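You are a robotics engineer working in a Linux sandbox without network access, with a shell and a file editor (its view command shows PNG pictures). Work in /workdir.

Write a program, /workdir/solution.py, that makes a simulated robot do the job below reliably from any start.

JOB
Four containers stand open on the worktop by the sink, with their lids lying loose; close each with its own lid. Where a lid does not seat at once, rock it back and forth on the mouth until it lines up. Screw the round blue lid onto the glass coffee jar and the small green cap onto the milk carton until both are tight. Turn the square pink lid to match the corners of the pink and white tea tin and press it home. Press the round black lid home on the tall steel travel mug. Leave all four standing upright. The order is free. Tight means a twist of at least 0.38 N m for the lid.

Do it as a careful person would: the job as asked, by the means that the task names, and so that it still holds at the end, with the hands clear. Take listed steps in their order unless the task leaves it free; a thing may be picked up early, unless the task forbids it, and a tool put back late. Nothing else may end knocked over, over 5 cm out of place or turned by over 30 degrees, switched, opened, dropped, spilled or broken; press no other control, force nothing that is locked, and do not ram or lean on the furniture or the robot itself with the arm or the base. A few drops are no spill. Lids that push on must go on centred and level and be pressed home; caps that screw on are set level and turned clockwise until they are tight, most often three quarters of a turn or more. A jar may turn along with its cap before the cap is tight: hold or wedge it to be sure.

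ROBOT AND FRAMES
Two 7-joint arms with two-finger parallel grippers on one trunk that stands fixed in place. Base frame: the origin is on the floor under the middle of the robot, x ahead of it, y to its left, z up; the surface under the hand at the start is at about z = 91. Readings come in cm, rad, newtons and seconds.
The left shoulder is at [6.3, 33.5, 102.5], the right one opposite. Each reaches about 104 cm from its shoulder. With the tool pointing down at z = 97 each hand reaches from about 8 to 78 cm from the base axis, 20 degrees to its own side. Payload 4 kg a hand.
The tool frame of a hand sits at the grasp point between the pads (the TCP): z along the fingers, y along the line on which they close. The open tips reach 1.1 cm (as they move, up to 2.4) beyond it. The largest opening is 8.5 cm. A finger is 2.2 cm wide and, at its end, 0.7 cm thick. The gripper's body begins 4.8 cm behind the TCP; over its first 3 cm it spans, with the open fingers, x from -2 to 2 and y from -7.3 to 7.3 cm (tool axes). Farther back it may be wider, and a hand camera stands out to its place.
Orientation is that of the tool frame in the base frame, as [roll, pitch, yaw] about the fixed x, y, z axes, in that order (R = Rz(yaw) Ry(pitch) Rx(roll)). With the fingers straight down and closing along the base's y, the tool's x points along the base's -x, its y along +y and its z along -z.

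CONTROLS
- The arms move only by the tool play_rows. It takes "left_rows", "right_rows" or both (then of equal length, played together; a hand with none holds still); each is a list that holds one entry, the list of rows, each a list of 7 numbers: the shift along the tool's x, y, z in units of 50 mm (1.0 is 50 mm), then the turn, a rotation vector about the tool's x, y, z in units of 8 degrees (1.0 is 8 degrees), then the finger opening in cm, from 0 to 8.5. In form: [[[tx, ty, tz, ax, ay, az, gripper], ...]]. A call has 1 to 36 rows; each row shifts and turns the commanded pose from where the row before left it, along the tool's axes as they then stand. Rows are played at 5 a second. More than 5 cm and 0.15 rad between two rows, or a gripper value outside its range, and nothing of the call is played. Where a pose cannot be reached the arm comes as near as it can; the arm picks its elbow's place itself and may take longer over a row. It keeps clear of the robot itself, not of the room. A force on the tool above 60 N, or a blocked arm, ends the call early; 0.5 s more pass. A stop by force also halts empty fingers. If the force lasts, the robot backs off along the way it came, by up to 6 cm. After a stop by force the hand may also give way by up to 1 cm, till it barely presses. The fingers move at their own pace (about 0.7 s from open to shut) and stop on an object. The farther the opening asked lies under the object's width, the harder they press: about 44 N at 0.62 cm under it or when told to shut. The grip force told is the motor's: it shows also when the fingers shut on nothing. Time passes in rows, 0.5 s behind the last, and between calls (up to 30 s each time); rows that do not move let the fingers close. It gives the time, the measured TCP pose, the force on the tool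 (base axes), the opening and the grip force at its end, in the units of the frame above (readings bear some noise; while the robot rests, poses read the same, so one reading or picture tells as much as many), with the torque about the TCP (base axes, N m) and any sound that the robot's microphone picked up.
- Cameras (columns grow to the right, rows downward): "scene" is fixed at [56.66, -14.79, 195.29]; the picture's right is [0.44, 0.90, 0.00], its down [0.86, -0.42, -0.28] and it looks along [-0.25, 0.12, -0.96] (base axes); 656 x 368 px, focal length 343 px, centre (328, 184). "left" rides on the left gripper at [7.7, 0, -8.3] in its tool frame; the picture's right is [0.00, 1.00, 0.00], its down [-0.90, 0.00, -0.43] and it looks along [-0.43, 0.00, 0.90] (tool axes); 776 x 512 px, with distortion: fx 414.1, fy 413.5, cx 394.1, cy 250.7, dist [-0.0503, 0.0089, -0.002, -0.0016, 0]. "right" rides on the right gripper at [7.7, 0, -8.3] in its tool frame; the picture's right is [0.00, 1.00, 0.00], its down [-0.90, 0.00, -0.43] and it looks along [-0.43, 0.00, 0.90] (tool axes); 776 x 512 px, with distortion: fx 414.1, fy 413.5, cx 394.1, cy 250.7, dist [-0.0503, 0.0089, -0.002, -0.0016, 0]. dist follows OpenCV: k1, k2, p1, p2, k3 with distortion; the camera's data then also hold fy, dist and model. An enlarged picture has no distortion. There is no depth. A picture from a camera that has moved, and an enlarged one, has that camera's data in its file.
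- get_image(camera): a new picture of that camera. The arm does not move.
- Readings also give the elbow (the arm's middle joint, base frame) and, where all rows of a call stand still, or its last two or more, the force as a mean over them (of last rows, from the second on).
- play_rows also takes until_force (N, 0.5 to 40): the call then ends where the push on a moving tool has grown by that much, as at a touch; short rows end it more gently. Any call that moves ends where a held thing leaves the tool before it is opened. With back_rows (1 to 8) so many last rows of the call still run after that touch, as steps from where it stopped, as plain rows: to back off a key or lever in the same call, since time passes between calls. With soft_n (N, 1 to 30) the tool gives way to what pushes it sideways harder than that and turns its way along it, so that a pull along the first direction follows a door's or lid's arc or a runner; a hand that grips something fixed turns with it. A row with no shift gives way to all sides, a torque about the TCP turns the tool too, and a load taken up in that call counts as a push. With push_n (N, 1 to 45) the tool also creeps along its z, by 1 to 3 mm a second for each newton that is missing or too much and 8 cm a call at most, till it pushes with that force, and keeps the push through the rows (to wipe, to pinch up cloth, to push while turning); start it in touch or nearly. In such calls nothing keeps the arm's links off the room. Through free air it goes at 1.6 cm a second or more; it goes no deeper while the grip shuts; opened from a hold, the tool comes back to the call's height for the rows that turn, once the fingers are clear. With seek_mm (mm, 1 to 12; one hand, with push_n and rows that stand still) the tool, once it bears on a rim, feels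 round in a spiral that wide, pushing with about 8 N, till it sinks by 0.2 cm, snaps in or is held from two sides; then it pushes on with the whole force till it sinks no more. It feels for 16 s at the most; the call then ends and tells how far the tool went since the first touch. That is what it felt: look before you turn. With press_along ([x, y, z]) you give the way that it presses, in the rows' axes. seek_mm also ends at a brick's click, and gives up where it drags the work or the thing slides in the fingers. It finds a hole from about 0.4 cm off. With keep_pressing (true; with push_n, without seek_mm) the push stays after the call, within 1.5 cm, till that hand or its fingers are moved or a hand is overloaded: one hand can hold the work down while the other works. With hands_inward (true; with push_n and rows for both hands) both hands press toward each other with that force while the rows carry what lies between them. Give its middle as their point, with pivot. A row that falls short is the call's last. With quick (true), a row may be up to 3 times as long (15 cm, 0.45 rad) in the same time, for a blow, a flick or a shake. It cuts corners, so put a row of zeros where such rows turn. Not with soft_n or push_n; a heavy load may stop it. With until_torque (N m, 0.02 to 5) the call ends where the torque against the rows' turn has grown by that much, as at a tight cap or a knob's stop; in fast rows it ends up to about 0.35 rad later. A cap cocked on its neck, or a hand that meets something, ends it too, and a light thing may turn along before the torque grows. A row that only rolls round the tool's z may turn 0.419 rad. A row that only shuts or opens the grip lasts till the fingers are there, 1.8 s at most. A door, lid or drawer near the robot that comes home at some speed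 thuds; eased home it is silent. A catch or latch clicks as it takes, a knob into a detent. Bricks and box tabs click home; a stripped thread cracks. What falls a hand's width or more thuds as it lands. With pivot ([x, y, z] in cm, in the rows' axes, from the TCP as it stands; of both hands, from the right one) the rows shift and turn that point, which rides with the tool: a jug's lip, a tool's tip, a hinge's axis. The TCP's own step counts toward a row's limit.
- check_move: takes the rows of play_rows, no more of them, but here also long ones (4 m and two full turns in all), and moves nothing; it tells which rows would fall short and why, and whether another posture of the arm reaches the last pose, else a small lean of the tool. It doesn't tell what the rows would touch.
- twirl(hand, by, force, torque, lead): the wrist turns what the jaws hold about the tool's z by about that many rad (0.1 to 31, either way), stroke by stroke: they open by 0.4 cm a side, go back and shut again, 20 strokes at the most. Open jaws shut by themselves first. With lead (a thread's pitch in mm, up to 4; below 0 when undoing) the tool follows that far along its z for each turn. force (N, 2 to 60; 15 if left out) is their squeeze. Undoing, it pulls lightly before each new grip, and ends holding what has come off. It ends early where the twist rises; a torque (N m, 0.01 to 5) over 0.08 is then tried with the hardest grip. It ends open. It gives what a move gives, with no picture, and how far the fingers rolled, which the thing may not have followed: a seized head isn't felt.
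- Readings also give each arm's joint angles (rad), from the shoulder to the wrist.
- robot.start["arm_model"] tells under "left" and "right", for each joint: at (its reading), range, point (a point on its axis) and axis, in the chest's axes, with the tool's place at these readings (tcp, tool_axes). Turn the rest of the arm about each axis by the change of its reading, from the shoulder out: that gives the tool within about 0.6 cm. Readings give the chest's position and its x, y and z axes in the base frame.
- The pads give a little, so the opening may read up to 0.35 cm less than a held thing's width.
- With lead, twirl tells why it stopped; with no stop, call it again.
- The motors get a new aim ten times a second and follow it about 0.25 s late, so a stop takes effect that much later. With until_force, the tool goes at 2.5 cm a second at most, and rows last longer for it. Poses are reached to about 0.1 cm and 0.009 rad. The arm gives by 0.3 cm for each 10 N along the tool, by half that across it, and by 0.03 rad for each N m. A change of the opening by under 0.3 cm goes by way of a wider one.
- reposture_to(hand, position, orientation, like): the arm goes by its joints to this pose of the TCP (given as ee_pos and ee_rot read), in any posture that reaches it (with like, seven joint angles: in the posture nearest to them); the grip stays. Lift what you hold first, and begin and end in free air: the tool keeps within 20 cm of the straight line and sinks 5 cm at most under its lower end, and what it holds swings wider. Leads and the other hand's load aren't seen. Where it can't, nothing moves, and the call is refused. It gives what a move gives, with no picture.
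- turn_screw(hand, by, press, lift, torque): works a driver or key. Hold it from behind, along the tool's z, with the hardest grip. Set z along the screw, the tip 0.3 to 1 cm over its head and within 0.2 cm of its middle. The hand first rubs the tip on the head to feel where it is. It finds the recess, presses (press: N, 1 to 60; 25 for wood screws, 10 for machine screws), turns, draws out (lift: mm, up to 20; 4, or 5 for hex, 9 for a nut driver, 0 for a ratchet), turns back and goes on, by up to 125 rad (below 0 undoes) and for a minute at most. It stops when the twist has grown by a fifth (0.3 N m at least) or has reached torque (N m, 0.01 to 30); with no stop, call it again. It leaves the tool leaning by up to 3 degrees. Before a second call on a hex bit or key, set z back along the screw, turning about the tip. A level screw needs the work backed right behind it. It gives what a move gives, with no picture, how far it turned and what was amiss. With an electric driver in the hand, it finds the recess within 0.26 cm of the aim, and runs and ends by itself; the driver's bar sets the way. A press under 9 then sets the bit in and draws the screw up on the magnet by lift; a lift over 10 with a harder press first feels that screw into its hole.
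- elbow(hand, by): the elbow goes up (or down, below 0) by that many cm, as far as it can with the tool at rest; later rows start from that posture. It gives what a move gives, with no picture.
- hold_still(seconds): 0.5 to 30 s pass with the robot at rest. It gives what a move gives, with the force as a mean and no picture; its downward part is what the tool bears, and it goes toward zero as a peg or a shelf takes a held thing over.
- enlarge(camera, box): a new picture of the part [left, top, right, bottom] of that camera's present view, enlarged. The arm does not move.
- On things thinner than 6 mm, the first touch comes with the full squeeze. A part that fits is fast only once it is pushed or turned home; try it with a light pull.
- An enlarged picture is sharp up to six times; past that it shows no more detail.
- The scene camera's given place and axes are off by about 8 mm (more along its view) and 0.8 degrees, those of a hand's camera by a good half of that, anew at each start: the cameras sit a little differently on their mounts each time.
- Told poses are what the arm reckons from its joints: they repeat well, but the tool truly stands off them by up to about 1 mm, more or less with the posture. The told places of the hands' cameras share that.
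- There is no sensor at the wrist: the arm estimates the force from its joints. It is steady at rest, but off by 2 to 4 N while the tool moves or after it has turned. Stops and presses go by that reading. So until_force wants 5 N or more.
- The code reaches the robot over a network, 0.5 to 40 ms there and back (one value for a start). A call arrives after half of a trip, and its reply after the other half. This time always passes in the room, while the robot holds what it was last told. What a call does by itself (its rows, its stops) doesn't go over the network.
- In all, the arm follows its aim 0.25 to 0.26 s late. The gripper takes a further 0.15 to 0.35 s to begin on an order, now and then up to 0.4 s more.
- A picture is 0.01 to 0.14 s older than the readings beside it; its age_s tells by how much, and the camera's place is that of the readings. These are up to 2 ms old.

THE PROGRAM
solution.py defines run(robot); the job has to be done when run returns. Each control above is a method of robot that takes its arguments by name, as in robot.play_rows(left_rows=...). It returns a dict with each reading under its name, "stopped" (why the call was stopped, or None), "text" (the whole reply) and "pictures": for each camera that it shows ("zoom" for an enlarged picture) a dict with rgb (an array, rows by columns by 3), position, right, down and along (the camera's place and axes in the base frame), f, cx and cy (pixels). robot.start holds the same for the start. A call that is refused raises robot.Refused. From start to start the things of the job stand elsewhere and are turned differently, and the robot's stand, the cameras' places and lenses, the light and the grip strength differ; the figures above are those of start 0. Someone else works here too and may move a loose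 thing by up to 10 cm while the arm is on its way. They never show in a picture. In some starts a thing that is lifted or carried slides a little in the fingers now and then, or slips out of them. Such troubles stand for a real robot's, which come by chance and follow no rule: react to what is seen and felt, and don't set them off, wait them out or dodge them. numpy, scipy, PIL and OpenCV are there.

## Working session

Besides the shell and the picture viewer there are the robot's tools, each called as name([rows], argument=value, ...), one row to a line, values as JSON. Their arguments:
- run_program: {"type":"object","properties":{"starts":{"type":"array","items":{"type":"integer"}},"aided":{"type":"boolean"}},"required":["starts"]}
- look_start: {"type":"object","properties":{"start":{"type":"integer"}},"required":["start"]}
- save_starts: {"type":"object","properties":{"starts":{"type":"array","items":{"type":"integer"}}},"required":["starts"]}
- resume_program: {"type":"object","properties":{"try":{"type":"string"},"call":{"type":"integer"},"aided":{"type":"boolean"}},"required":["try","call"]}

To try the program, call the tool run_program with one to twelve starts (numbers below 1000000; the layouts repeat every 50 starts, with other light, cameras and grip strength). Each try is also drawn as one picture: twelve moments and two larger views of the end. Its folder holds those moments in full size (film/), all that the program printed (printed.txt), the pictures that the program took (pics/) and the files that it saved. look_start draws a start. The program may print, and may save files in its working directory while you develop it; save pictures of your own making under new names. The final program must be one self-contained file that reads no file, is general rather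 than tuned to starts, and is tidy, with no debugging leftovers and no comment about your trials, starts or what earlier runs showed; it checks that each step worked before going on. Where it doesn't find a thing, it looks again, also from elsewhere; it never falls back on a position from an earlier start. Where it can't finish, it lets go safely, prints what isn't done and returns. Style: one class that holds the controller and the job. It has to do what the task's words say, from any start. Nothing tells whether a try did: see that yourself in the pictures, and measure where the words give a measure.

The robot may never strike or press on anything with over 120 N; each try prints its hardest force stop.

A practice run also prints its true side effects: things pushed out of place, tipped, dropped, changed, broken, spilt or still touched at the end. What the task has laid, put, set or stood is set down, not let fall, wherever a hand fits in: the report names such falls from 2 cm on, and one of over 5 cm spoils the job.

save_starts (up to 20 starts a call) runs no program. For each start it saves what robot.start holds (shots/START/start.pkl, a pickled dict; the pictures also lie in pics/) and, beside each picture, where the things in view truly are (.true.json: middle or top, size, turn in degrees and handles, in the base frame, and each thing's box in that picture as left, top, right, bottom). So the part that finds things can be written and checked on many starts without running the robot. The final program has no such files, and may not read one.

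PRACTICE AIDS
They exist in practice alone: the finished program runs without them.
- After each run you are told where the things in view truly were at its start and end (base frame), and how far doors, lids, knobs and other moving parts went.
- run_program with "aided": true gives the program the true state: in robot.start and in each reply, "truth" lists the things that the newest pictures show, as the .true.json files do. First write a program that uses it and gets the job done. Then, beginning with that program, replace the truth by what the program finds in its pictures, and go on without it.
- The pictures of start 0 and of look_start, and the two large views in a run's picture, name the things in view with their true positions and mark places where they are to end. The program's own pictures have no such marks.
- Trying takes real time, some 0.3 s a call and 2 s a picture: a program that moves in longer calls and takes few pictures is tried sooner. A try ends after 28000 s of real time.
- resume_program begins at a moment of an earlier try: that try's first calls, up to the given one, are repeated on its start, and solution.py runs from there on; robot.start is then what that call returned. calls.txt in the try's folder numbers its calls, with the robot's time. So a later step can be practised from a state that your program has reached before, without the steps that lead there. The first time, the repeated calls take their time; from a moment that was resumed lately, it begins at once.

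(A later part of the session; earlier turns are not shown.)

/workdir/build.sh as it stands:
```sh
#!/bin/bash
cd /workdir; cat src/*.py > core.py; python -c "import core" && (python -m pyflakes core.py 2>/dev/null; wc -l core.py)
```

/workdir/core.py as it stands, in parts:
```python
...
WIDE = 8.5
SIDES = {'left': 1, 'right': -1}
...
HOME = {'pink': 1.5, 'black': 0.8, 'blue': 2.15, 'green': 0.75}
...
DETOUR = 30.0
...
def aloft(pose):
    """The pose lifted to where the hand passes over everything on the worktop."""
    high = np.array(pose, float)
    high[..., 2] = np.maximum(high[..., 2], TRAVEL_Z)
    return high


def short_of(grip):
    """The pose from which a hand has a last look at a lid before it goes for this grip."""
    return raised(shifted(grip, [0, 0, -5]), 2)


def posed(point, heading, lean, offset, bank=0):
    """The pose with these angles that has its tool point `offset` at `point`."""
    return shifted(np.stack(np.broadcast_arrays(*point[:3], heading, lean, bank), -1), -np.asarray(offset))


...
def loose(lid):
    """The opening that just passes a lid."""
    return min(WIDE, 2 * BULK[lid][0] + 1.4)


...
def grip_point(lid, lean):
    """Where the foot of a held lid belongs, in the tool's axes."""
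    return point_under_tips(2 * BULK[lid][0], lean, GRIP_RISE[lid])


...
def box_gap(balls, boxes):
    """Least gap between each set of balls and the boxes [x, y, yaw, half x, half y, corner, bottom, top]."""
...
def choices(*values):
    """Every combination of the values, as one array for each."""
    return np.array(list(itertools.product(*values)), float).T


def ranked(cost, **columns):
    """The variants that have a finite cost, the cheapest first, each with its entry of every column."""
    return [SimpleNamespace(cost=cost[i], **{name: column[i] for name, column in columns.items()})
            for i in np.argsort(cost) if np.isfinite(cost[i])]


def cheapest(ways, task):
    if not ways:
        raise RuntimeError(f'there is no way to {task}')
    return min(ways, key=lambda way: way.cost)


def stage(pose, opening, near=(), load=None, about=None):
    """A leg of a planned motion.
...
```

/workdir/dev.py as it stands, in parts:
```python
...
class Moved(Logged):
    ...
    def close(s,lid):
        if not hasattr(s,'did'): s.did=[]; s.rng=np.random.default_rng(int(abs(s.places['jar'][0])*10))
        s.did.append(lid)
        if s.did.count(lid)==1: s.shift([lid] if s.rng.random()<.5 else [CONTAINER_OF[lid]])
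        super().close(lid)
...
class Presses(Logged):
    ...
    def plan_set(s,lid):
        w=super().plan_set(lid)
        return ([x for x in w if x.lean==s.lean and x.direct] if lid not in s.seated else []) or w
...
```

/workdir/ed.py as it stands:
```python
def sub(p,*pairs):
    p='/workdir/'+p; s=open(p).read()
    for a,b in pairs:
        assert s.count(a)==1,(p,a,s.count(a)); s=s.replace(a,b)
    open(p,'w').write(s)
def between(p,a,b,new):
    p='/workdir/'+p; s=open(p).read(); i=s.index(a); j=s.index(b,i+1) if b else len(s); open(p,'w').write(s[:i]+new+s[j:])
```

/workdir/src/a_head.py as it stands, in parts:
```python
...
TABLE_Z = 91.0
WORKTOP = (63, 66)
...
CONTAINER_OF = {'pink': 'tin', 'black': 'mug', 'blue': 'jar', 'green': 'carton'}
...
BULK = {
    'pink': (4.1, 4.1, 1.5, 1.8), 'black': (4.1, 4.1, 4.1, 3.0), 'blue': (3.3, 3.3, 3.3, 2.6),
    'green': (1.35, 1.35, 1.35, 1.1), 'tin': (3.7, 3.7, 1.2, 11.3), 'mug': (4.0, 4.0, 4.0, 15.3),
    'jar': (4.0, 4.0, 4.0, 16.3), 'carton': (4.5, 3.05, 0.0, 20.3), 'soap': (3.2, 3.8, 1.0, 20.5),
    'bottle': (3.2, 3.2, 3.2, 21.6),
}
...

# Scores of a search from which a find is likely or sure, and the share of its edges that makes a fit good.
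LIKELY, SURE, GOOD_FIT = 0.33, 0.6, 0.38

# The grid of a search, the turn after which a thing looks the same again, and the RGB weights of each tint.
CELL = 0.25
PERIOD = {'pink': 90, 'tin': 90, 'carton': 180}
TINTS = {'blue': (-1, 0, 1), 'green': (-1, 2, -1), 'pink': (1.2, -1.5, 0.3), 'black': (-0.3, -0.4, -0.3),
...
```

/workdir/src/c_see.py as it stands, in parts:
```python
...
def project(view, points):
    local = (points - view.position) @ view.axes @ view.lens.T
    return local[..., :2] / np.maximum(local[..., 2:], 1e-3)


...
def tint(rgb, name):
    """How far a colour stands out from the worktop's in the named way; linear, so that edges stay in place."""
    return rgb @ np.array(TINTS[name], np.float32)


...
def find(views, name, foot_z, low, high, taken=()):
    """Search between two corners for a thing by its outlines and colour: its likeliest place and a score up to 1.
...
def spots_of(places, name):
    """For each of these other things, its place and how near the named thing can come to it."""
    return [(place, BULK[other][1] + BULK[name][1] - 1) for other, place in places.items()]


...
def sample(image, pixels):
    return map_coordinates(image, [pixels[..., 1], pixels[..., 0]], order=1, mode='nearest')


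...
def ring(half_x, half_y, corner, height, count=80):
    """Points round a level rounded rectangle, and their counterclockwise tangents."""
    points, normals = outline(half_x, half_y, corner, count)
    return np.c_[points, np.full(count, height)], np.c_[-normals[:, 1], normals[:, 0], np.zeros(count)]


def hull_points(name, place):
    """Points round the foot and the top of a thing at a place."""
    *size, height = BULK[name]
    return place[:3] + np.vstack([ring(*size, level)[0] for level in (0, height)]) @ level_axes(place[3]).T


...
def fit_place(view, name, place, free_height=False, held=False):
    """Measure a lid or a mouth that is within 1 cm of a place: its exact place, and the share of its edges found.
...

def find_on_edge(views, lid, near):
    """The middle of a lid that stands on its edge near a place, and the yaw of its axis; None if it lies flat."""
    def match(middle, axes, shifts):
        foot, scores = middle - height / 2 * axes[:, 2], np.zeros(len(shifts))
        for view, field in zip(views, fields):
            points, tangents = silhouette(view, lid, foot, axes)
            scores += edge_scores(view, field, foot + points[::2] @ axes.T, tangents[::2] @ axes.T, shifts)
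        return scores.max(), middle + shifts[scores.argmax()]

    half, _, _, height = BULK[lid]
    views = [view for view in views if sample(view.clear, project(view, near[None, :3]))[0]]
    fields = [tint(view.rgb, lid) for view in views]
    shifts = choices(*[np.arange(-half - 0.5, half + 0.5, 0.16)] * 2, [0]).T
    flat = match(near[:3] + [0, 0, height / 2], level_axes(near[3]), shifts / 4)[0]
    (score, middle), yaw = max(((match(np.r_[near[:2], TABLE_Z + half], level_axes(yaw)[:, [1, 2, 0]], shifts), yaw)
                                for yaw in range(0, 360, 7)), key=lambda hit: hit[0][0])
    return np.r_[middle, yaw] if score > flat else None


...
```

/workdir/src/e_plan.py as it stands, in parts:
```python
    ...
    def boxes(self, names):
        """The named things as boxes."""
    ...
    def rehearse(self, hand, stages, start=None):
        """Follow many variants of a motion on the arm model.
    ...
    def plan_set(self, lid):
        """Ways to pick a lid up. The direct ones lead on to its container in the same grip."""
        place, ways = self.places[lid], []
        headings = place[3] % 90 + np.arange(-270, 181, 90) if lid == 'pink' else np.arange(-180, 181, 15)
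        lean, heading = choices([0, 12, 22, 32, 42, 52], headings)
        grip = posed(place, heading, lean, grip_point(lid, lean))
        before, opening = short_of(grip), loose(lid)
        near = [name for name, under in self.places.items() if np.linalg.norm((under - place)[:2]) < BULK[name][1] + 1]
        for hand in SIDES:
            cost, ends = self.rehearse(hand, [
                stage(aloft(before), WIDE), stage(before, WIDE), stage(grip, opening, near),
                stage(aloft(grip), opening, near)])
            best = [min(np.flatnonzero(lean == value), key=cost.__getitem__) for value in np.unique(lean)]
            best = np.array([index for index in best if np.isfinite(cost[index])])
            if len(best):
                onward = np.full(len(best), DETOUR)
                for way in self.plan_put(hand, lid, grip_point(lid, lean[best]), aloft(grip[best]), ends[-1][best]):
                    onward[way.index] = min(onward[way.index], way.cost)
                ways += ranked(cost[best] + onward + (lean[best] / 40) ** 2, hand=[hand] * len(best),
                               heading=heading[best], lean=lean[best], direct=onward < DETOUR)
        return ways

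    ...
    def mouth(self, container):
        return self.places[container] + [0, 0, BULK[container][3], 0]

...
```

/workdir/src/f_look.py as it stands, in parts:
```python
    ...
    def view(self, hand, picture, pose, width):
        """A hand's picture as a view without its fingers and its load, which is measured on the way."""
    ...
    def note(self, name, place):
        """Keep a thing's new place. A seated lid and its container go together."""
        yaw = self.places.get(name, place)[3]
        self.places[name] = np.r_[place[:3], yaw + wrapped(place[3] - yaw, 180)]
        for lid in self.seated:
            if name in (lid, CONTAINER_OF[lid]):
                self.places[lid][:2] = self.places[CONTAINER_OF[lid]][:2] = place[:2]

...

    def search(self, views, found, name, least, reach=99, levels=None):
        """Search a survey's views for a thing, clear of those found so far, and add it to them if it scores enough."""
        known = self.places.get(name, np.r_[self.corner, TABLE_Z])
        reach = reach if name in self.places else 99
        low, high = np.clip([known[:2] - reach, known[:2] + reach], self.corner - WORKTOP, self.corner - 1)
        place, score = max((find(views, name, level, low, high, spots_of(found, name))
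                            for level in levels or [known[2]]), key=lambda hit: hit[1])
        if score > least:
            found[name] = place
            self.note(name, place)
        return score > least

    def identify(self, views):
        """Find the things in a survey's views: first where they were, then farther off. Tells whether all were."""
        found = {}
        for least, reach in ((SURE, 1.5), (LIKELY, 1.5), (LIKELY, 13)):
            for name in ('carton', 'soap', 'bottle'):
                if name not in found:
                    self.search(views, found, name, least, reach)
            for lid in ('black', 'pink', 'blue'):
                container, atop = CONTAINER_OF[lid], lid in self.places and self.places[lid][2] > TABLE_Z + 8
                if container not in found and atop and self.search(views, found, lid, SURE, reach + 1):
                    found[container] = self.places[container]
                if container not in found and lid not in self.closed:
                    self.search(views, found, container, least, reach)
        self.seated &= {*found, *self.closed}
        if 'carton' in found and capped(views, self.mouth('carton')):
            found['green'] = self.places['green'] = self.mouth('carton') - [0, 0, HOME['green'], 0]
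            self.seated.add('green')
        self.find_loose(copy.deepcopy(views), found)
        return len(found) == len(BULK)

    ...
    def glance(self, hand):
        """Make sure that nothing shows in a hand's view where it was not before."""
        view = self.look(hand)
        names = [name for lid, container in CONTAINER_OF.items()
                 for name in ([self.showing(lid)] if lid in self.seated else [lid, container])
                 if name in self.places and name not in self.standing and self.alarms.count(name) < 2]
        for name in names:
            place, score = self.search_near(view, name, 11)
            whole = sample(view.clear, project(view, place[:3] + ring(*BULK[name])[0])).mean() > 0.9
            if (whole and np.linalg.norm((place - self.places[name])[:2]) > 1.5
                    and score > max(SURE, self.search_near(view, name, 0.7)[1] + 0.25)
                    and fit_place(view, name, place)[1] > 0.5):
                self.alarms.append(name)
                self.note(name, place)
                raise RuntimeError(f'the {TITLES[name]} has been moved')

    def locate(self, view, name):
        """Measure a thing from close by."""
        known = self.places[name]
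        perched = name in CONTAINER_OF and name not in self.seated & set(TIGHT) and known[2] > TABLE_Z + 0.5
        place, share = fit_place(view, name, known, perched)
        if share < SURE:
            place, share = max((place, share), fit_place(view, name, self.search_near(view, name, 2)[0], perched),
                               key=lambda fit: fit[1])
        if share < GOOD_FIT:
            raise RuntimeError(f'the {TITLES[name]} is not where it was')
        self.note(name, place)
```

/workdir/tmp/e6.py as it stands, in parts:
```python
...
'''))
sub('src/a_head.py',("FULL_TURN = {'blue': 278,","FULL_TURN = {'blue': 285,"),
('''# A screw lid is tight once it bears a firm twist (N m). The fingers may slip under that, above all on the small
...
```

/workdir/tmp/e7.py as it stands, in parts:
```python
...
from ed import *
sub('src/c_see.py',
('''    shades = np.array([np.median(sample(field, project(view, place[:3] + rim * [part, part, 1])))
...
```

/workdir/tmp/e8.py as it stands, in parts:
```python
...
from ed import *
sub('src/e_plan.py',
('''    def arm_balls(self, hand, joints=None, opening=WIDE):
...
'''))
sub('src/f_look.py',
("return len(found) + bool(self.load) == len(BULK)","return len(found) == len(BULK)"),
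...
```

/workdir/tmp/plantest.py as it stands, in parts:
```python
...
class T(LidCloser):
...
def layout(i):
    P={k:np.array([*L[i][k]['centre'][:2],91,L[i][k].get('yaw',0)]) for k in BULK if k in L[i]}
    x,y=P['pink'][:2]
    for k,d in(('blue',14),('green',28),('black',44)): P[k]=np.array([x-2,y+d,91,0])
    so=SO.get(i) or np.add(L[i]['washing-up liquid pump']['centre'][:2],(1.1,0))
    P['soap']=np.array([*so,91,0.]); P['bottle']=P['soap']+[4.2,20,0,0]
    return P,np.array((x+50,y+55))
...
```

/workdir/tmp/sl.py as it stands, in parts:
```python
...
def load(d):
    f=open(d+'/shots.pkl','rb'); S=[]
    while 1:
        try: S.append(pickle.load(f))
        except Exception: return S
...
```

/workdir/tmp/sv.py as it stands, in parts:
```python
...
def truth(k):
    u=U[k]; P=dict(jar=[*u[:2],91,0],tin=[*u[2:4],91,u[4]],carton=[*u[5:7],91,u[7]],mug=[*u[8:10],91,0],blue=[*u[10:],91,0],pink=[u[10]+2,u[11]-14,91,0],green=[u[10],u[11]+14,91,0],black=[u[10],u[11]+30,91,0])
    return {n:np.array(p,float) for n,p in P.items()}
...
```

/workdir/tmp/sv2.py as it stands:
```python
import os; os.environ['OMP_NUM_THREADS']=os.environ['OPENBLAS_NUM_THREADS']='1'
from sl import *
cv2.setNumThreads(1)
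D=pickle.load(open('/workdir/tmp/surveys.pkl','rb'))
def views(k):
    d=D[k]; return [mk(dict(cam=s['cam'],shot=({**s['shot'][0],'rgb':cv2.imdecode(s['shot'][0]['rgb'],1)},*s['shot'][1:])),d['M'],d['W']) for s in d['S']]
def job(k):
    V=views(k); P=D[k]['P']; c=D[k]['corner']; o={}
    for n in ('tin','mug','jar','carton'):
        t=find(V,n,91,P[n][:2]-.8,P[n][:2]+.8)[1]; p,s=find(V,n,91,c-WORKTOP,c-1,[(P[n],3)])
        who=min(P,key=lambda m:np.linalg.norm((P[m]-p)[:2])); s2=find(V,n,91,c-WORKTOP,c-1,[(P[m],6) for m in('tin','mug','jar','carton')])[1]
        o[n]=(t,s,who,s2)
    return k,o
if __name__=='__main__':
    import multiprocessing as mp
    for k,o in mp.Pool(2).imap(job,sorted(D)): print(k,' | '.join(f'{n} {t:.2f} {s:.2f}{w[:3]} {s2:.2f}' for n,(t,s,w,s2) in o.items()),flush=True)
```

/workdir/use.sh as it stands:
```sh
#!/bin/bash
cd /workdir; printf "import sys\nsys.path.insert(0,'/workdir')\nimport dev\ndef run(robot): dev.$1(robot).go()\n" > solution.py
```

```bash
cd /workdir && python - <<'E'
from ed import *
between('src/f_look.py','    def search(self, views','        self.seated &= {','''    def search(self, views, found, name, least, reach=ANYWHERE, levels=None):
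        """Search a survey's views for a thing, clear of those found so far, and add it to them if it scores enough.

        Any dark patch may pass for the mouth of the tin or the mug, so these have to fit closely too.
        """
        if name not in self.places and reach < ANYWHERE:
            return False
        known, taken = self.places.get(name, np.r_[self.corner, TABLE_Z]), spots_of(found, name)
        low, high = np.clip([known[:2] - reach, known[:2] + reach], self.corner - WORKTOP, self.corner - 1)
        for _ in range(4):
            place, score = max((find(views, name, level, low, high, taken) for level in levels or [known[2]]),
                               key=lambda hit: hit[1])
            if score < least:
                break
            if name not in ('tin', 'mug') or mean_fit(views, name, place) > CLOSE_FIT:
                found[name] = place
                self.note(name, place)
                return True
            taken.append((place, 4))
        return False

    def identify(self, views):
        """Find the things in a survey's views: first where they were, then farther off. Tells whether all were.

        Of two things that look alike, the one that is less easily mistaken is sought first.
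        """
        found = {}
        for least, reach in ((SURE, 1.5), (LIKELY, 1.5), (LIKELY, 13), (LIKELY, ANYWHERE)):
            for name in ('carton', 'soap', 'bottle'):
                if name not in found:
                    self.search(views, found, name, least, reach)
            for lid in ('black', 'blue', 'pink'):
                container, atop = CONTAINER_OF[lid], lid in self.places and self.places[lid][2] > TABLE_Z + 8
                if container not in found and atop and self.search(views, found, lid, SURE, reach + 1):
                    found[container] = self.places[container]
                if container not in found and lid not in self.closed:
                    self.search(views, found, container, least, reach)
                if lid not in found and lid not in self.lifted:
                    self.search(views, found, lid, SURE, reach)
''')
sub('src/a_head.py',('''# Scores of a search from which a find is likely or sure, and the share of its edges that makes a fit good.
LIKELY, SURE, GOOD_FIT = 0.33, 0.6, 0.38

# The grid of a search, the turn after which a thing looks the same again, and the RGB weights of each tint.
CELL = 0.25
''','''# Scores of a search from which a find is likely or sure, and the shares of its edges that make a fit good or close.
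LIKELY, SURE = 0.33, 0.6
GOOD_FIT, CLOSE_FIT = 0.38, 0.57

# The grid of a search, and the reach of one that takes in the whole worktop.
CELL, ANYWHERE = 0.25, 99

# The turn after which a thing looks the same again, and the RGB weights of each tint.
'''))
sub('src/c_see.py',('''def find_on_edge(''','''def share_in_view(view, name, place):
    """How much of the edge round a thing's top a view takes in."""
    return sample(view.clear, project(view, place[:3] + ring(*BULK[name])[0])).mean()


def mean_fit(views, name, place):
    """How well a thing fits at a place, over the views that take in most of it."""
    return np.mean([fit_place(view, name, place)[1] for view in views if share_in_view(view, name, place) > 0.6] or 0)


def find_on_edge('''))
sub('src/f_look.py',('''            whole = sample(view.clear, project(view, place[:3] + ring(*BULK[name])[0])).mean() > 0.9
            if (whole and np''','''            if (share_in_view(view, name, place) > 0.9 and np'''))
E
./build.sh; cd tmp; cat > sv4.py <<'E'
from sv2 import *
from plantest import T
def job(k):
    V=views(k); P=D[k]['P']; t=T(); t.corner=D[k]['corner']; t0=time.time(); ok=t.identify(V); t1=time.time(); a=copy.deepcopy(t.places); ok2=t.identify(V)
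    e={n:round(np.linalg.norm((t.places[n]-P[n])[:3]),1) for n in P if n in t.places}
    return k,ok,ok2,set(BULK)-set(t.places),{n:x for n,x in e.items() if x>(.6 if n!='soap' else 2.5)},{n for n in a if abs(a[n]-t.places[n])[:3].max()>.5},round(mean_fit(V,'mug',t.places['mug']),2),round(t1-t0,1),round(time.time()-t1,1)
if __name__=='__main__':
    import multiprocessing as mp
    for o in mp.Pool(2).imap(job,sorted(D)): print(*o,flush=True)
E
python sv4.py | sed 's/set() //g; s/np.float64//g' | paste - - 
```

```text
1630 core.py
0 True True {} 0.94 3.4 1.5	1 True True {} 0.98 3.2 1.1
2 True True {} 0.95 3.2 1.1	6 True True {} 0.89 3.2 1.3
10 True True {} 0.98 3.2 1.3	11 True True {} 0.95 3.3 1.3
16 True True {} 0.94 3.3 1.3	18 True True {} 0.95 3.2 1.2
19 True True {} 0.97 3.2 1.2	20 True True {} 0.97 3.5 1.5
21 True True {} 0.95 3.4 1.3	22 True True {} 0.95 3.3 1.2
23 True True {} 0.94 3.5 1.5	24 True True {} 0.95 3.4 1.3
25 True True {'black': (0.8)} 0.98 3.5 1.4	26 True True {} 0.82 3.5 1.5
27 True True {} 1.0 3.5 1.4	28 True True {} 0.73 3.5 1.4
29 True True {} 0.94 3.3 1.4	30 True True {} 0.86 3.5 1.8
31 True True {} 0.95 3.2 1.3	32 True True {} 0.91 3.5 1.4
33 True True {} 0.82 3.4 1.4	34 True True {} 0.97 3.3 1.3
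35 True True {} 0.92 3.3 1.2	50 True True {} 0.94 3.3 1.4
51 True True {} 0.96 3.2 1.2	52 True True {} 0.88 3.2 1.2
53 True True {} 0.75 3.2 1.2	54 True True {} 1.0 3.4 1.4
55 True True {} 0.91 3.4 1.4	56 True True {} 0.92 3.3 1.4
57 True True {} 0.99 3.5 1.5	58 True True {} 0.95 3.4 1.3
59 True True {} 0.74 3.3 1.2	60 True True {} 0.86 3.3 1.4
61 True True {} 0.94 3.5 1.3	62 True True {} 0.92 3.6 1.5
63 True True {} 0.97 3.4 1.3	64 True True {} 0.92 3.8 1.5
65 True True {} 0.93 3.4 1.4	66 True True {} 0.84 3.7 1.6
67 True True {} 0.99 3.6 1.5	68 True True {} 0.94 3.3 1.3
69 True True {} 1.0 3.6 1.3	101 True True {} 0.98 3.4 1.2
103 True True {} 0.78 3.2 1.1	104 True True {} 1.0 3.6 1.5
106 True True {} 0.95 3.2 1.3	110 True True {} 0.88 3.2 1.2
113 True True {} 0.99 3.2 1.2	115 True True {} 0.92 3.4 1.3
117 True True {} 0.99 3.5 1.4	119 True True {} 0.89 3.4 1.3
153 True True {} 0.95 3.3 1.2	
```

```bash
cd /workdir/tmp && cat > sv3.py <<'E'
from sv2 import *
def job(k):
    V=views(k); P=D[k]['P']; c=D[k]['corner']; o=[]
    for n in ('tin','mug','jar'):
        taken=[(P['carton'],BULK[n][1]+2)]
        for i in range(5):
            p,s=find(V,n,91,c-WORKTOP,c-1,taken); taken.append((p,6))
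            who=min(P,key=lambda m:np.linalg.norm((P[m]-p)[:2])); d=np.linalg.norm((P[who]-p)[:2])
            if s>.3: o.append((k,n,'TRUE' if who==n and d<1 else who if d<6.5 else '-',s,[fit_place(v,n,p) for v in V if share_in_view(v,n,p)>.6],p))
    return o
if __name__=='__main__':
    import multiprocessing as mp
    pickle.dump(sum(mp.Pool(2).map(job,sorted(D)),[]),open('sv3.pkl','wb'))
E
python sv3.py; python - <<'E'
import pickle,numpy as np
np.set_printoptions(precision=2,suppress=True,linewidth=200)
R=pickle.load(open('/workdir/tmp/sv3.pkl','rb'))
for n in('tin','mug','jar'):
  for who in sorted({r[2] for r in R if r[1]==n}):
    rs=[r for r in R if r[1]==n and r[2]==who]; S=[[f[1] for f in r[4]] or [0] for r in rs]
    sl=slice(0,4) if who=='TRUE' else slice(-4,None)
    print(n,who,len(rs),'score',np.sort([r[3] for r in rs])[sl],'mean',np.sort([np.mean(s) for s in S])[sl],'med',np.sort([np.median(s) for s in S])[sl],'max',np.sort([max(s) for s in S])[sl],min(map(len,S)))
E
```

```text
tin - 88 score [0.55 0.58 0.58 0.64] mean [0.5  0.52 0.53 0.53] med [0.53 0.54 0.54 0.55] max [0.65 0.66 0.66 0.68] 1
tin TRUE 55 score [0.53 0.64 0.73 0.74] mean [0.7  0.71 0.72 0.73] med [0.67 0.69 0.71 0.73] max [0.78 0.8  0.84 0.84] 2
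tin black 38 score [0.57 0.58 0.59 0.61] mean [0.41 0.43 0.46 0.46] med [0.41 0.43 0.46 0.46] max [0.47 0.47 0.47 0.51] 1
tin blue 1 score [0.48] mean [0.] med [0.] max [0] 1
tin jar 55 score [0.69 0.69 0.71 0.74] mean [0.49 0.49 0.5  0.5 ] med [0.5  0.51 0.52 0.52] max [0.57 0.58 0.59 0.59] 3
tin mug 36 score [0.54 0.54 0.58 0.6 ] mean [0.4  0.42 0.42 0.46] med [0.41 0.42 0.42 0.46] max [0.48 0.5  0.53 0.53] 2
tin soap 2 score [0.39 0.43] mean [0.26 0.39] med [0.24 0.4 ] max [0.31 0.45] 3
mug - 51 score [0.45 0.45 0.45 0.46] mean [0.32 0.33 0.35 0.38] med [0.33 0.34 0.38 0.38] max [0.38 0.38 0.39 0.42] 1
mug TRUE 55 score [0.95 0.95 0.96 0.96] mean [0.73 0.74 0.75 0.78] med [0.72 0.73 0.74 0.78] max [0.74 0.8  0.82 0.82] 2
mug black 55 score [0.71 0.71 0.72 0.76] mean [0.5  0.5  0.51 0.55] med [0.5  0.5  0.51 0.55] max [0.5  0.5  0.51 0.55] 1
mug blue 7 score [0.42 0.43 0.43 0.44] mean [0.   0.2  0.21 0.22] med [0.   0.2  0.21 0.22] max [0.   0.2  0.21 0.22] 1
mug jar 39 score [0.45 0.49 0.5  0.55] mean [0.5  0.51 0.51 0.52] med [0.51 0.51 0.51 0.53] max [0.78 0.79 0.8  0.85] 3
mug soap 8 score [0.36 0.36 0.4  0.41] mean [0.28 0.3  0.3  0.33] med [0.29 0.31 0.33 0.34] max [0.36 0.38 0.38 0.4 ] 3
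mug tin 42 score [0.58 0.58 0.59 0.66] mean [0.42 0.43 0.43 0.46] med [0.42 0.42 0.44 0.46] max [0.53 0.53 0.55 0.59] 1
jar TRUE 55 score [0.37 0.48 0.5  0.51] mean [0.5  0.54 0.55 0.55] med [0.52 0.53 0.54 0.54] max [0.63 0.65 0.71 0.72] 3
jar black 23 score [0.41 0.46 0.46 0.49] mean [0.66 0.67 0.67 0.68] med [0.66 0.67 0.67 0.68] max [0.68 0.7  0.72 0.73] 1
jar mug 23 score [0.46 0.46 0.49 0.53] mean [0.23 0.24 0.27 0.27] med [0.23 0.24 0.27 0.27] max [0.3  0.32 0.37 0.37] 2
jar tin 2 score [0.3  0.34] mean [0.14 0.21] med [0.14 0.2 ] max [0.15 0.29] 2
```

```bash
cd /workdir && python - <<'E'
from ed import *
sub('src/a_head.py',('0.38, 0.57','0.38, 0.6'))
sub('src/f_look.py',('if share < SURE:','if share < CLOSE_FIT:'),
('''                if lid not in found and lid not in self.lifted:
                    self.search(views, found, lid, SURE, reach)
''','''                if lid == 'black' and lid not in {*found, *self.lifted}:
                    self.search(views, found, lid, SURE, reach)
        if 'black' not in self.lifted:
            found.pop('black', None)
'''))
E
./build.sh; cd tmp; cat > lay.py <<'E'
from plantest import *
from sv import truth
def real(k):
    if k<20: return layout(k)
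    P=truth(k); c=P['pink'][:2]+[50,55]
    P['soap']=np.r_[c+[-12.2,-58],91,0]; P['bottle']=P['soap']+[4.2,20,0,0]
    if k==30: P['soap'][:2]=64,-15; P['bottle'][:2]=68.2,5
    return P,c
def gap(P,a,b):
    t=T(); t.places=P
    return box_gap(np.pad(hull_points(a,P[a])[:80],[(0,0),(0,1)])[None],t.boxes([b]))[0]
if __name__=='__main__':
  for k in range(36):
    P,c=real(k); C=list(CONTAINER_OF.values())
    g=sorted((gap(P,l,n),l,n) for l in CONTAINER_OF for n in C)[0]; h=sorted((gap(P,l,n),l,n) for l in C for n in C if l<n)[0]
    print(k,c,' '.join(f'{n}{P[n][:2]-c}' for n in C),f'{g[1]}-{g[2]} {g[0]:.1f}  {h[1]}-{h[2]} {h[0]:.1f}')
E
python lay.py
```

```text
1632 core.py
0 [80. 27.] tin[-22.  -54.3] mug[-26.2 -21.7] jar[-42.  -22.6] carton[-29.2 -41.5] green-jar 5.6  carton-tin 4.9
1 [90. 32.] tin[-23.4 -61.8] mug[-14.9  -9.2] jar[-31.8 -46. ] carton[-35.  -33.7] pink-jar 11.4  carton-jar 4.2
2 [90. 27.] tin[-19.4 -45.1] mug[-38.7  -4.8] jar[-37.8 -46.3] carton[-30.  -23.6] pink-jar 5.9  jar-tin 10.5
3 [90. 32.] tin[-23.9 -56.7] mug[-38.5  -8.7] jar[-32.  -44.5] carton[-20.7 -23.2] black-mug 5.6  jar-tin 6.0
4 [85. 32.] tin[-29.7 -51.7] mug[-23.6 -15.7] jar[-38.7 -33.9] carton[-36.5 -13.1] blue-jar 7.8  carton-mug 6.1
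5 [80. 37.] tin[-40.8 -59.7] mug[-33.6 -32. ] jar[-39.8 -44.8] carton[-22.9 -18.4] pink-tin 1.5  jar-mug 6.2
6 [85. 27.] tin[-22.9 -61.3] mug[-23.7 -18.4] jar[-22.7 -49.3] carton[-37.9 -25.7] green-carton 7.4  jar-tin 3.6
7 [80. 37.] tin[-32.  -61.1] mug[-19.2 -28.1] jar[-34.5 -44.7] carton[-31.9 -28.9] pink-jar 9.5  carton-mug 5.4
8 [90. 27.] tin[-23.6 -53.2] mug[-30.2 -19.3] jar[-39.6 -42.6] carton[-12.7 -27. ] blue-jar 5.2  carton-mug 9.8
9 [80. 27.] tin[-27.  -61.7] mug[-33.5  -5.9] jar[-30.9 -36.2] carton[-30.6 -22. ] black-mug 11.1  carton-jar 4.9
10 [90. 27.] tin[-23.8 -61.6] mug[-36.2 -26. ] jar[-17.9 -27.3] carton[-23.5 -43.3] green-mug 10.5  carton-jar 9.4
11 [85. 32.] tin[-27.3 -45.7] mug[-25.1  -7.3] jar[-22.7 -22.2] carton[-41.1 -24.6] green-carton 4.4  jar-mug 7.1
12 [80. 32.] tin[-25.  -47.4] mug[-19.3 -19.7] jar[-38.6 -48.1] carton[-37.5 -23.8] pink-jar 4.3  jar-tin 4.9
13 [90. 32.] tin[-31.5 -58.4] mug[-39.1  -5.5] jar[-44.8 -31.1] carton[-27.3 -33.8] green-jar 2.9  carton-jar 9.3
14 [80. 32.] tin[-26. -58.] mug[-23.6 -11.8] jar[-31.7 -43.1] carton[-19.2 -28.8] pink-jar 12.8  jar-tin 7.4
15 [85. 32.] tin[-26.1 -56.4] mug[-31.2 -19.2] jar[-19.7 -33.2] carton[-37.3 -30.9] green-carton 8.4  carton-mug 3.9
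16 [85. 32.] tin[-22.4 -60. ] mug[-21.1 -13.9] jar[-23.8 -43.8] carton[-28.7 -29.2] green-carton 17.0  jar-tin 7.5
17 [85. 32.] tin[-24.1 -53.1] mug[-32.7 -24.6] jar[-41.5 -42.2] carton[-19.1 -29.4] blue-jar 3.3  carton-mug 5.3
18 [85. 32.] tin[-31.4 -58. ] mug[-18.  -11.7] jar[-26.7 -25.2] carton[-22.9 -43.3] pink-tin 10.5  carton-tin 7.0
19 [90. 32.] tin[-35.  -55.6] mug[-25.5  -6.3] jar[-24.1 -33.1] carton[-12.8  -6.3] pink-tin 6.2  carton-mug 4.7
20 [90. 32.] tin[-37.3 -57.9] mug[-35.9 -27.2] jar[-20.6 -33.5] carton[-17.  -19.9] pink-tin 4.4  carton-jar 6.0
21 [85. 37.] tin[-29.4 -58.8] mug[-20.8 -21. ] jar[-39.9 -26.8] carton[-27.6 -44.7] green-jar 6.8  carton-tin 5.1
22 [80. 32.] tin[-29.3 -58.6] mug[-17.1 -13.7] jar[-29.5 -34.4] carton[-36.7  -6.3] black-carton 8.6  carton-mug 11.7
23 [85. 32.] tin[-32.  -49.2] mug[-41.4  -7.7] jar[-34.3 -20.6] carton[-22.1 -15.1] black-mug 3.0  carton-jar 4.4
24 [90. 32.] tin[-36.1 -54.2] mug[-11.5 -14.4] jar[-24.  -26.3] carton[-41.  -40.4] blue-carton 2.5  carton-tin 5.8
25 [90. 32.] tin[-30.6 -33.7] mug[-22.6 -15.9] jar[-32.8 -49. ] carton[-55.2 -20.3] black-carton 1.4  jar-tin 6.8
26 [85. 37.] tin[-34.2 -55.7] mug[-25.8 -19. ] jar[-28.9 -43.7] carton[-40.7 -29.6] green-carton 4.8  jar-tin 4.7
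27 [80. 27.] tin[-19.7 -46.8] mug[-42.5 -11.9] jar[-36.6 -44.6] carton[-38.  -31.9] black-mug 1.4  carton-jar 5.7
28 [85. 32.] tin[-35.3 -53.3] mug[-26.8  -9.5] jar[-23.6 -47.5] carton[-44.  -30.3] green-carton 3.8  jar-tin 4.6
29 [85. 37.] tin[-34.5 -51.2] mug[-26.6 -17.4] jar[-24.9 -30.8] carton[-36.9 -27.9] pink-tin 6.8  carton-jar 3.5
30 [80. 37.] tin[-39.3 -55.4] mug[-35.7  -7.1] jar[-26.9 -19.3] carton[-44.9 -25.3] pink-tin 1.9  jar-mug 7.0
31 [85. 27.] tin[-35.9 -60.1] mug[-21.3 -20. ] jar[-41.6 -25.8] carton[-22.1 -38. ] green-jar 5.1  carton-mug 8.8
32 [90. 27.] tin[-25.7 -36.4] mug[-17.2 -15.6] jar[-36.6 -55.6] carton[-31.3 -18.8] pink-jar 5.3  carton-mug 5.2
33 [85. 32.] tin[-23.6 -42.9] mug[-38.9  -8.5] jar[-38.4 -43.4] carton[-23.6 -18.2] black-mug 5.2  jar-tin 7.0
34 [85. 27.] tin[-31.5 -52.8] mug[-26.5  -5.2] jar[-21.5 -23.1] carton[-45.5 -29. ] green-carton 1.8  jar-mug 10.6
35 [80. 32.] tin[-38.5 -61.1] mug[-20.7 -13.9] jar[-25.5 -46. ] carton[-18.8 -27.6] pink-tin 3.3  carton-mug 4.9
```

```bash
cd /workdir/tmp; cat > d30.py <<'E'
from lay import *
t=T(); t.places,t.corner=real(30); lid='green'; place=t.places[lid]
print(gap(t.places,'green','carton'))
w=t.plan_set(lid); print([(x.hand,x.lean,x.heading,round(x.cost,1)) for x in w])
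leans=[-30,-20,-10,0,12,22,32,42,52,62]; hs=np.arange(-270,271,15)
lean,heading=choices(leans,hs)
grip=posed(place,heading,lean,grip_point(lid,lean)); before=short_of(grip); op=loose(lid); near=[lid]
for hand in SIDES:
    S=[stage(aloft(before), WIDE), stage(before, WIDE), stage(grip, op, near), stage(aloft(grip), op, near)]
    r=sum(np.isfinite(t.rehearse(hand,S[:i])[0]) for i in range(1,5)).reshape(len(leans),-1)
    print(hand); print('   ',' '.join(f'{h//15:3d}' for h in hs))
    for l,row in zip(leans,r): print(f'{l:3d}',' '.join(f'{x:3d}' for x in row))
E
python d30.py; cat ../runs/035_start30/printed.txt | uniq -c | head
```

```text
1.9565096088718805
[]
left
    -18 -17 -16 -15 -14 -13 -12 -11 -10  -9  -8  -7  -6  -5  -4  -3  -2  -1   0   1   2   3   4   5   6   7   8   9  10  11  12  13  14  15  16  17  18
-30   0   0   0   0   4   4   4   4   4   0   0   0   0   0   0   0   0   0   0   0   0   1   1   1   1   1   2   0   0   0   0   0   0   0   0   0   0
-20   0   0   0   0   4   4   4   4   4   2   0   0   0   0   0   0   0   0   0   1   1   1   1   1   1   1   1   0   0   0   0   0   0   0   0   0   0
-10   0   0   0   0   1   1   1   1   2   2   1   1   1   1   1   1   1   1   1   1   1   1   1   1   1   1   1   0   0   0   0   0   0   0   0   0   0
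  0   0   0   0   0   1   1   1   1   1   1   1   1   1   1   1   1   1   0   1   1   1   1   1   1   0   0   0   0   0   0   0   0   0   0   0   0   0
 12   0   0   0   1   1   1   1   1   1   1   1   1   1   1   1   1   1   1   1   1   1   0   0   0   0   0   0   0   0   0   0   0   0   0   0   0   0
 22   0   0   0   0   0   0   0   1   1   1   1   1   1   1   1   1   1   1   1   0   0   0   0   0   0   0   0   0   0   0   0   0   0   0   0   0   0
 32   0   0   0   0   0   0   0   0   1   1   1   1   1   1   2   2   2   2   0   0   0   0   0   0   0   0   0   0   0   0   0   0   0   0   0   0   0
 42   0   0   0   0   0   0   0   0   0   1   1   1   1   1   1   1   1   2   0   0   0   0   0   0   0   0   0   0   0   0   0   0   0   0   0   0   0
 52   0   0   0   0   0   0   0   0   0   1   1   1   1   1   1   1   1   1   0   0   0   0   0   0   0   0   0   0   0   0   0   0   0   0   0   0   0
 62   0   0   0   0   0   0   0   0   0   0   1   1   1   1   1   1   1   1   0   0   0   0   0   0   0   0   0   0   0   0   0   0   0   0   0   0   0
right
    -18 -17 -16 -15 -14 -13 -12 -11 -10  -9  -8  -7  -6  -5  -4  -3  -2  -1   0   1   2   3   4   5   6   7   8   9  10  11  12  13  14  15  16  17  18
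-30   0   0   0   0   0   0   0   0   0   0   1   2   1   1   1   1   1   0   0   0   0   0   0   0   0   0   0   0   0   0   0   4   4   2   0   0   0
-20   0   0   0   0   0   0   0   0   0   0   0   1   1   1   1   1   1   0   0   0   0   0   0   0   0   0   0   0   0   0   4   4   4   2   2   0   0
-10   0   0   0   0   0   0   0   0   0   0   0   0   1   1   1   0   0   0   0   0   0   0   0   0   0   0   0   0   0   0   1   1   2   2   1   0   0
  0   0   0   0   0   0   0   0   0   0   0   0   0   0   0   0   0   0   0   0   0   0   0   0   0   0   0   1   1   1   1   1   1   1   1   1   0   0
 12   0   0   0   0   0   0   0   0   0   0   0   0   0   0   0   0   0   0   0   0   1   1   1   0   1   1   1   1   1   0   0   0   0   0   0   0   0
 22   0   0   0   0   0   0   0   0   0   0   0   0   0   0   0   0   0   0   0   0   0   1   2   1   1   1   1   1   1   0   0   0   0   0   0   0   0
 32   0   0   0   0   0   0   0   0   0   0   0   0   0   0   0   0   0   0   0   0   0   1   2   2   1   1   1   1   1   0   0   0   0   0   0   0   0
 42   0   0   0   0   0   0   0   0   0   0   0   0   0   0   0   0   0   0   0   0   0   2   2   1   2   1   1   1   1   0   0   0   0   0   0   0   0
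 52   0   0   0   0   0   0   0   0   0   0   0   0   0   0   0   0   0   0   0   0   0   2   1   2   2   1   1   1   1   0   0   0   0   0   0   0   0
 62   0   0   0   0   0   0   0   0   0   0   0   0   0   0   0   0   0   0   0   0   0   1   1   1   2   2   1   1   1   0   0   0   0   0   0   0   0
      1 The pink lid is pressed home, with a snap.
      1 The black lid is pressed home, with a snap.
      1 The blue lid is tight: it bore 0.77 N m after strokes of 276 degrees.
      8 Trouble with the green cap: there is no way to pick it up.
      1 Not done: the milk carton is not closed with the green cap.
```

View /workdir/runs/035_start30/film.png

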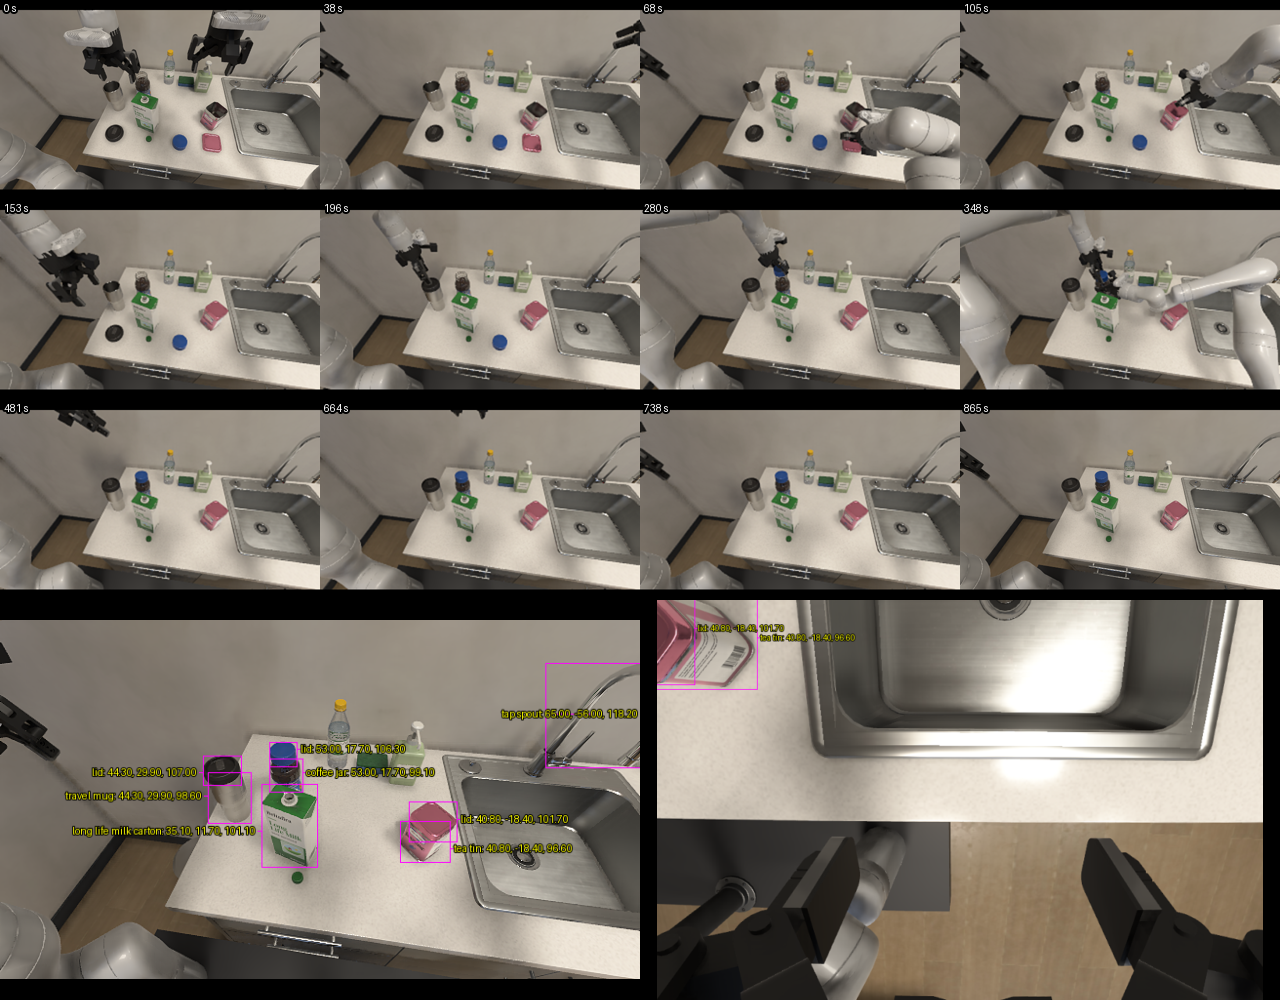

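```bash
cd /workdir/tmp; cat > synth2.py <<'E'
import os; os.environ['OMP_NUM_THREADS']=os.environ['OPENBLAS_NUM_THREADS']='1'
from lay import *
C=list(CONTAINER_OF.values())
X={n:np.array([real(k)[0][n][:2]-real(k)[1] for k in range(36)]) for n in C}
_t=T()
def gap(P,a,b):
    _t.places=P
    if np.linalg.norm((P[a]-P[b])[:2])>16: return 9
    return box_gap(np.pad(hull_points(a,P[a])[:80],[(0,0),(0,1)])[None],_t.boxes([b])[:1])[0]
def synth(k,wide=1.3):
    g=np.random.default_rng(k); c=np.array([g.choice([80,85,90.]),g.choice([27,32,32,37.])])
    while 1:
        P={n:np.r_[c+X[n].mean(0)+wide*X[n].std(0)*g.normal(size=2),91,g.uniform(0,180)] for n in C}
        if any((P[n][:2]-c>[-10,-4.5]).any() or (P[n][:2]-c<[-56,-62]).any() for n in C): continue
        so=c+([-12.2,g.uniform(-61.5,-55)] if g.random()<.75 else [g.uniform(-17.5,-8),-52])
        P['soap']=np.r_[so,91,0]; P['bottle']=P['soap']+[4.2,20,0,0]
        x,y=c-[50,55]; P['pink']=np.array([x,y,91,0])
        for n,e in(('blue',14),('green',28),('black',44)): P[n]=np.array([x-2,y+e,91,0])
        d=lambda a,b:np.linalg.norm((P[a]-P[b])[:2])
        if all(d(a,b)>10 for a in C for b in('soap','bottle')) and all(d(a,b)>9 and gap(P,a,b)>3.2 for a in C for b in C if a<b) and all(d(a,b)>5 and gap(P,a,b)>1 for a in CONTAINER_OF for b in C): return P,c
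def sets(k):
    t=T(); t.places,t.corner=synth(k); o=[]
    for lid,c in CONTAINER_OF.items():
        g=min((gap(t.places,lid,n),n) for n in C)
        if g[0]<8:
            t0=time.time(); w=t.plan_set(lid); w=w and cheapest(w,'')
            o.append((k,lid,g[1],round(g[0],1),'NONE' if not w else 'direct' if w.direct else 'detour',w and (w.hand,w.lean,w.heading,round(w.cost,1)),round(time.time()-t0,1)))
        t.places[lid]=t.mouth(c)-[0,0,HOME[lid],0]
    return o
if __name__=='__main__':
    import multiprocessing as mp,collections
    R=sum(mp.Pool(2).map(sets,eval(sys.argv[1]),1),[])
    print(collections.Counter(r[4] for r in R),np.mean([r[-1] for r in R]))
    for r in R:
        if r[4]!='direct' or len(sys.argv)>2: print(str(r).replace('np.float64',''))
E
time python synth2.py "range(200)"
```

```text
Counter({'direct': 247, 'NONE': 4, 'detour': 1}) 0.7031746031746031
(21, 'pink', 'jar', (2.2), 'detour', ('right', (0.0), (180.0), (33.4)), 0.3)
(48, 'green', 'mug', (1.7), 'NONE', [], 0.2)
(65, 'green', 'jar', (1.9), 'NONE', [], 0.2)
(108, 'green', 'carton', (1.4), 'NONE', [], 0.2)
(144, 'green', 'carton', (1.3), 'NONE', [], 0.2)
real	1m29.583s
user	2m50.037s
sys	0m6.519s
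```

```bash
cd /workdir && python - <<'E'
from ed import *
sub('src/e_plan.py',('''else np.arange(-180, 181, 15)
        lean, heading = choices([0, 12, 22, 32, 42, 52], headings)''','''else np.arange(-240, 241, 12)
        lean, heading = choices([-42, -32, -22, -12, 0, 12, 22, 32, 42, 52], headings)'''),
('''            best = [min(np.flatnonzero(lean == value)''','''            cost += (lean / 40) ** 2 + 4 * (lean < 0)
            best = [min(np.flatnonzero(lean == value)'''),
('''                ways += ranked(cost[best] + onward + (lean[best] / 40) ** 2, hand=[hand] * len(best),
                               heading=heading[best], lean=lean[best], direct=onward < DETOUR)''','''                ways += ranked(cost[best] + onward, hand=[hand] * len(best), heading=heading[best], lean=lean[best],
                               direct=onward < DETOUR)'''))
E
./build.sh; cd tmp; time python synth2.py "range(400)"; python d30.py | head -2
```

```text
1633 core.py
Counter({'direct': 476, 'detour': 2, 'NONE': 1}) 1.1569937369519834
(21, 'pink', 'jar', (2.2), 'detour', ('right', (0.0), (180.0), (33.4)), 0.4)
(144, 'green', 'carton', (1.3), 'detour', ('left', (-32.0), (-192.0), (37.3)), 0.8)
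(313, 'green', 'mug', (1.1), 'NONE', [], 0.5)
1.9565096088718805
[('left', np.float64(-22.0), np.float64(-204.0), np.float64(8.4)), ('left', np.float64(-32.0), np.float64(-192.0), np.float64(8.4)), ('left', np.float64(-42.0), np.float64(-180.0), np.float64(10.6)), ('right', np.float64(-22.0), np.float64(192.0), np.float64(37.6)), ('right', np.float64(-32.0), np.float64(192.0), np.float64(38.7)), ('right', np.float64(-42.0), np.float64(204.0), np.float64(39.3))]
real	4m38.792s
user	8m56.336s
sys	0m13.069s
```

```bash
cd /workdir/tmp; cat > synth3.py <<'E'
from synth2 import *
def drop(k):
    g=np.random.default_rng(k+999); P,c=synth(k,1.1); lid=list(CONTAINER_OF)[k%4]
    for l in list(CONTAINER_OF)[:k%4]: P[l]=P[CONTAINER_OF[l]]+[0,0,BULK[CONTAINER_OF[l]][3]-HOME[l],0]
    a=P[lid].copy(); b=P[CONTAINER_OF[lid]]
    while 1:
        P[lid]=np.r_[(a+(b-a)*min(g.uniform(0,1.4),1))[:2]+g.normal(size=2)*7,91,g.uniform(0,90)]
        if (P[lid][:2]-c<[-BULK[lid][0]-1,-2]).all() and (P[lid][:2]-c>[-61,-64]).all() and all(np.linalg.norm((P[lid]-P[n])[:2])>4.3 and gap(P,lid,n)>0.05 for n in P if n!=lid and P[n][2]<92): return P,c,lid
def one(k):
    t=T(); t.places,t.corner,lid=drop(k); P=t.places
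    g=sorted((round(gap(P,lid,n),1),n) for n in P if n!=lid and P[n][2]<92)[:2]
    w=t.plan_set(lid); w=w and cheapest(w,'')
    return k,lid,(P[lid][:2]-t.corner).round(),g,'NONE' if not w else 'direct' if w.direct else 'detour'
if __name__=='__main__':
    import multiprocessing as mp,collections
    R=mp.Pool(2).map(one,eval(sys.argv[1]),1)
    print(collections.Counter(r[4] for r in R))
    for r in R:
        if r[4]=='NONE': print(str(r).replace('np.float64',''))
E
time python synth3.py "range(240)"; cd ..; ./use.sh Logged
```

```text
Counter({'direct': 211, 'NONE': 27, 'detour': 2})
(10, 'blue', array([-16., -26.]), [((2.5), 'jar'), ((5.6), 'bottle')], 'NONE')
(11, 'green', array([-35., -18.]), [((1.7), 'mug'), ((4.2), 'carton')], 'NONE')
(25, 'black', array([-33., -33.]), [((1.9), 'mug'), ((2.8), 'jar')], 'NONE')
(45, 'black', array([ -6., -26.]), [((2.8), 'mug'), ((6.9), 'bottle')], 'NONE')
(51, 'green', array([-33., -22.]), [((0.7), 'carton'), ((6.4), 'mug')], 'NONE')
(54, 'blue', array([-29., -49.]), [((1.2), 'jar'), ((1.2), 'tin')], 'NONE')
(63, 'green', array([-38., -31.]), [((1.2), 'carton'), ((7.9), 'jar')], 'NONE')
(67, 'green', array([-29., -22.]), [((1.2), 'mug'), ((6.5), 'carton')], 'NONE')
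(75, 'green', array([-20., -13.]), [((2.9), 'mug'), (9, 'bottle')], 'NONE')
(77, 'black', array([-27., -25.]), [((2.6), 'tin'), ((2.8), 'mug')], 'NONE')
(86, 'blue', array([-31., -49.]), [((1.2), 'tin'), ((4.1), 'jar')], 'NONE')
(94, 'blue', array([-32., -27.]), [((0.1), 'carton'), ((0.4), 'jar')], 'NONE')
(103, 'green', array([-22., -39.]), [((0.2), 'tin'), ((4.0), 'jar')], 'NONE')
(111, 'green', array([-25., -26.]), [((1.9), 'mug'), ((2.8), 'carton')], 'NONE')
(120, 'pink', array([-21., -63.]), [((0.7), 'soap'), ((4.1), 'tin')], 'NONE')
(128, 'pink', array([-38., -51.]), [((1.7), 'carton'), ((1.7), 'tin')], 'NONE')
(135, 'green', array([-35., -25.]), [((3.0), 'carton'), ((5.0), 'mug')], 'NONE')
(137, 'black', array([-23., -22.]), [((0.6), 'jar'), ((3.9), 'carton')], 'NONE')
(151, 'green', array([-24., -12.]), [((0.4), 'carton'), ((2.0), 'mug')], 'NONE')
(152, 'pink', array([-34., -50.]), [((0.8), 'tin'), ((1.4), 'jar')], 'NONE')
(158, 'blue', array([-29., -20.]), [((0.6), 'jar'), ((1.9), 'mug')], 'NONE')
(183, 'green', array([-17., -26.]), [((1.4), 'carton'), ((3.7), 'bottle')], 'NONE')
(199, 'green', array([ -7., -11.]), [((4.1), 'carton'), (9, 'bottle')], 'NONE')
(202, 'blue', array([-34., -40.]), [((0.2), 'carton'), ((0.7), 'tin')], 'NONE')
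(215, 'green', array([-16., -28.]), [((2.6), 'carton'), (9, 'jar')], 'NONE')
(226, 'blue', array([-35., -21.]), [((1.2), 'mug'), ((6.2), 'carton')], 'NONE')
(233, 'black', array([-23., -17.]), [((2.3), 'mug'), ((3.6), 'carton')], 'NONE')
real	1m57.454s
user	3m46.262s
sys	0m5.357s
```

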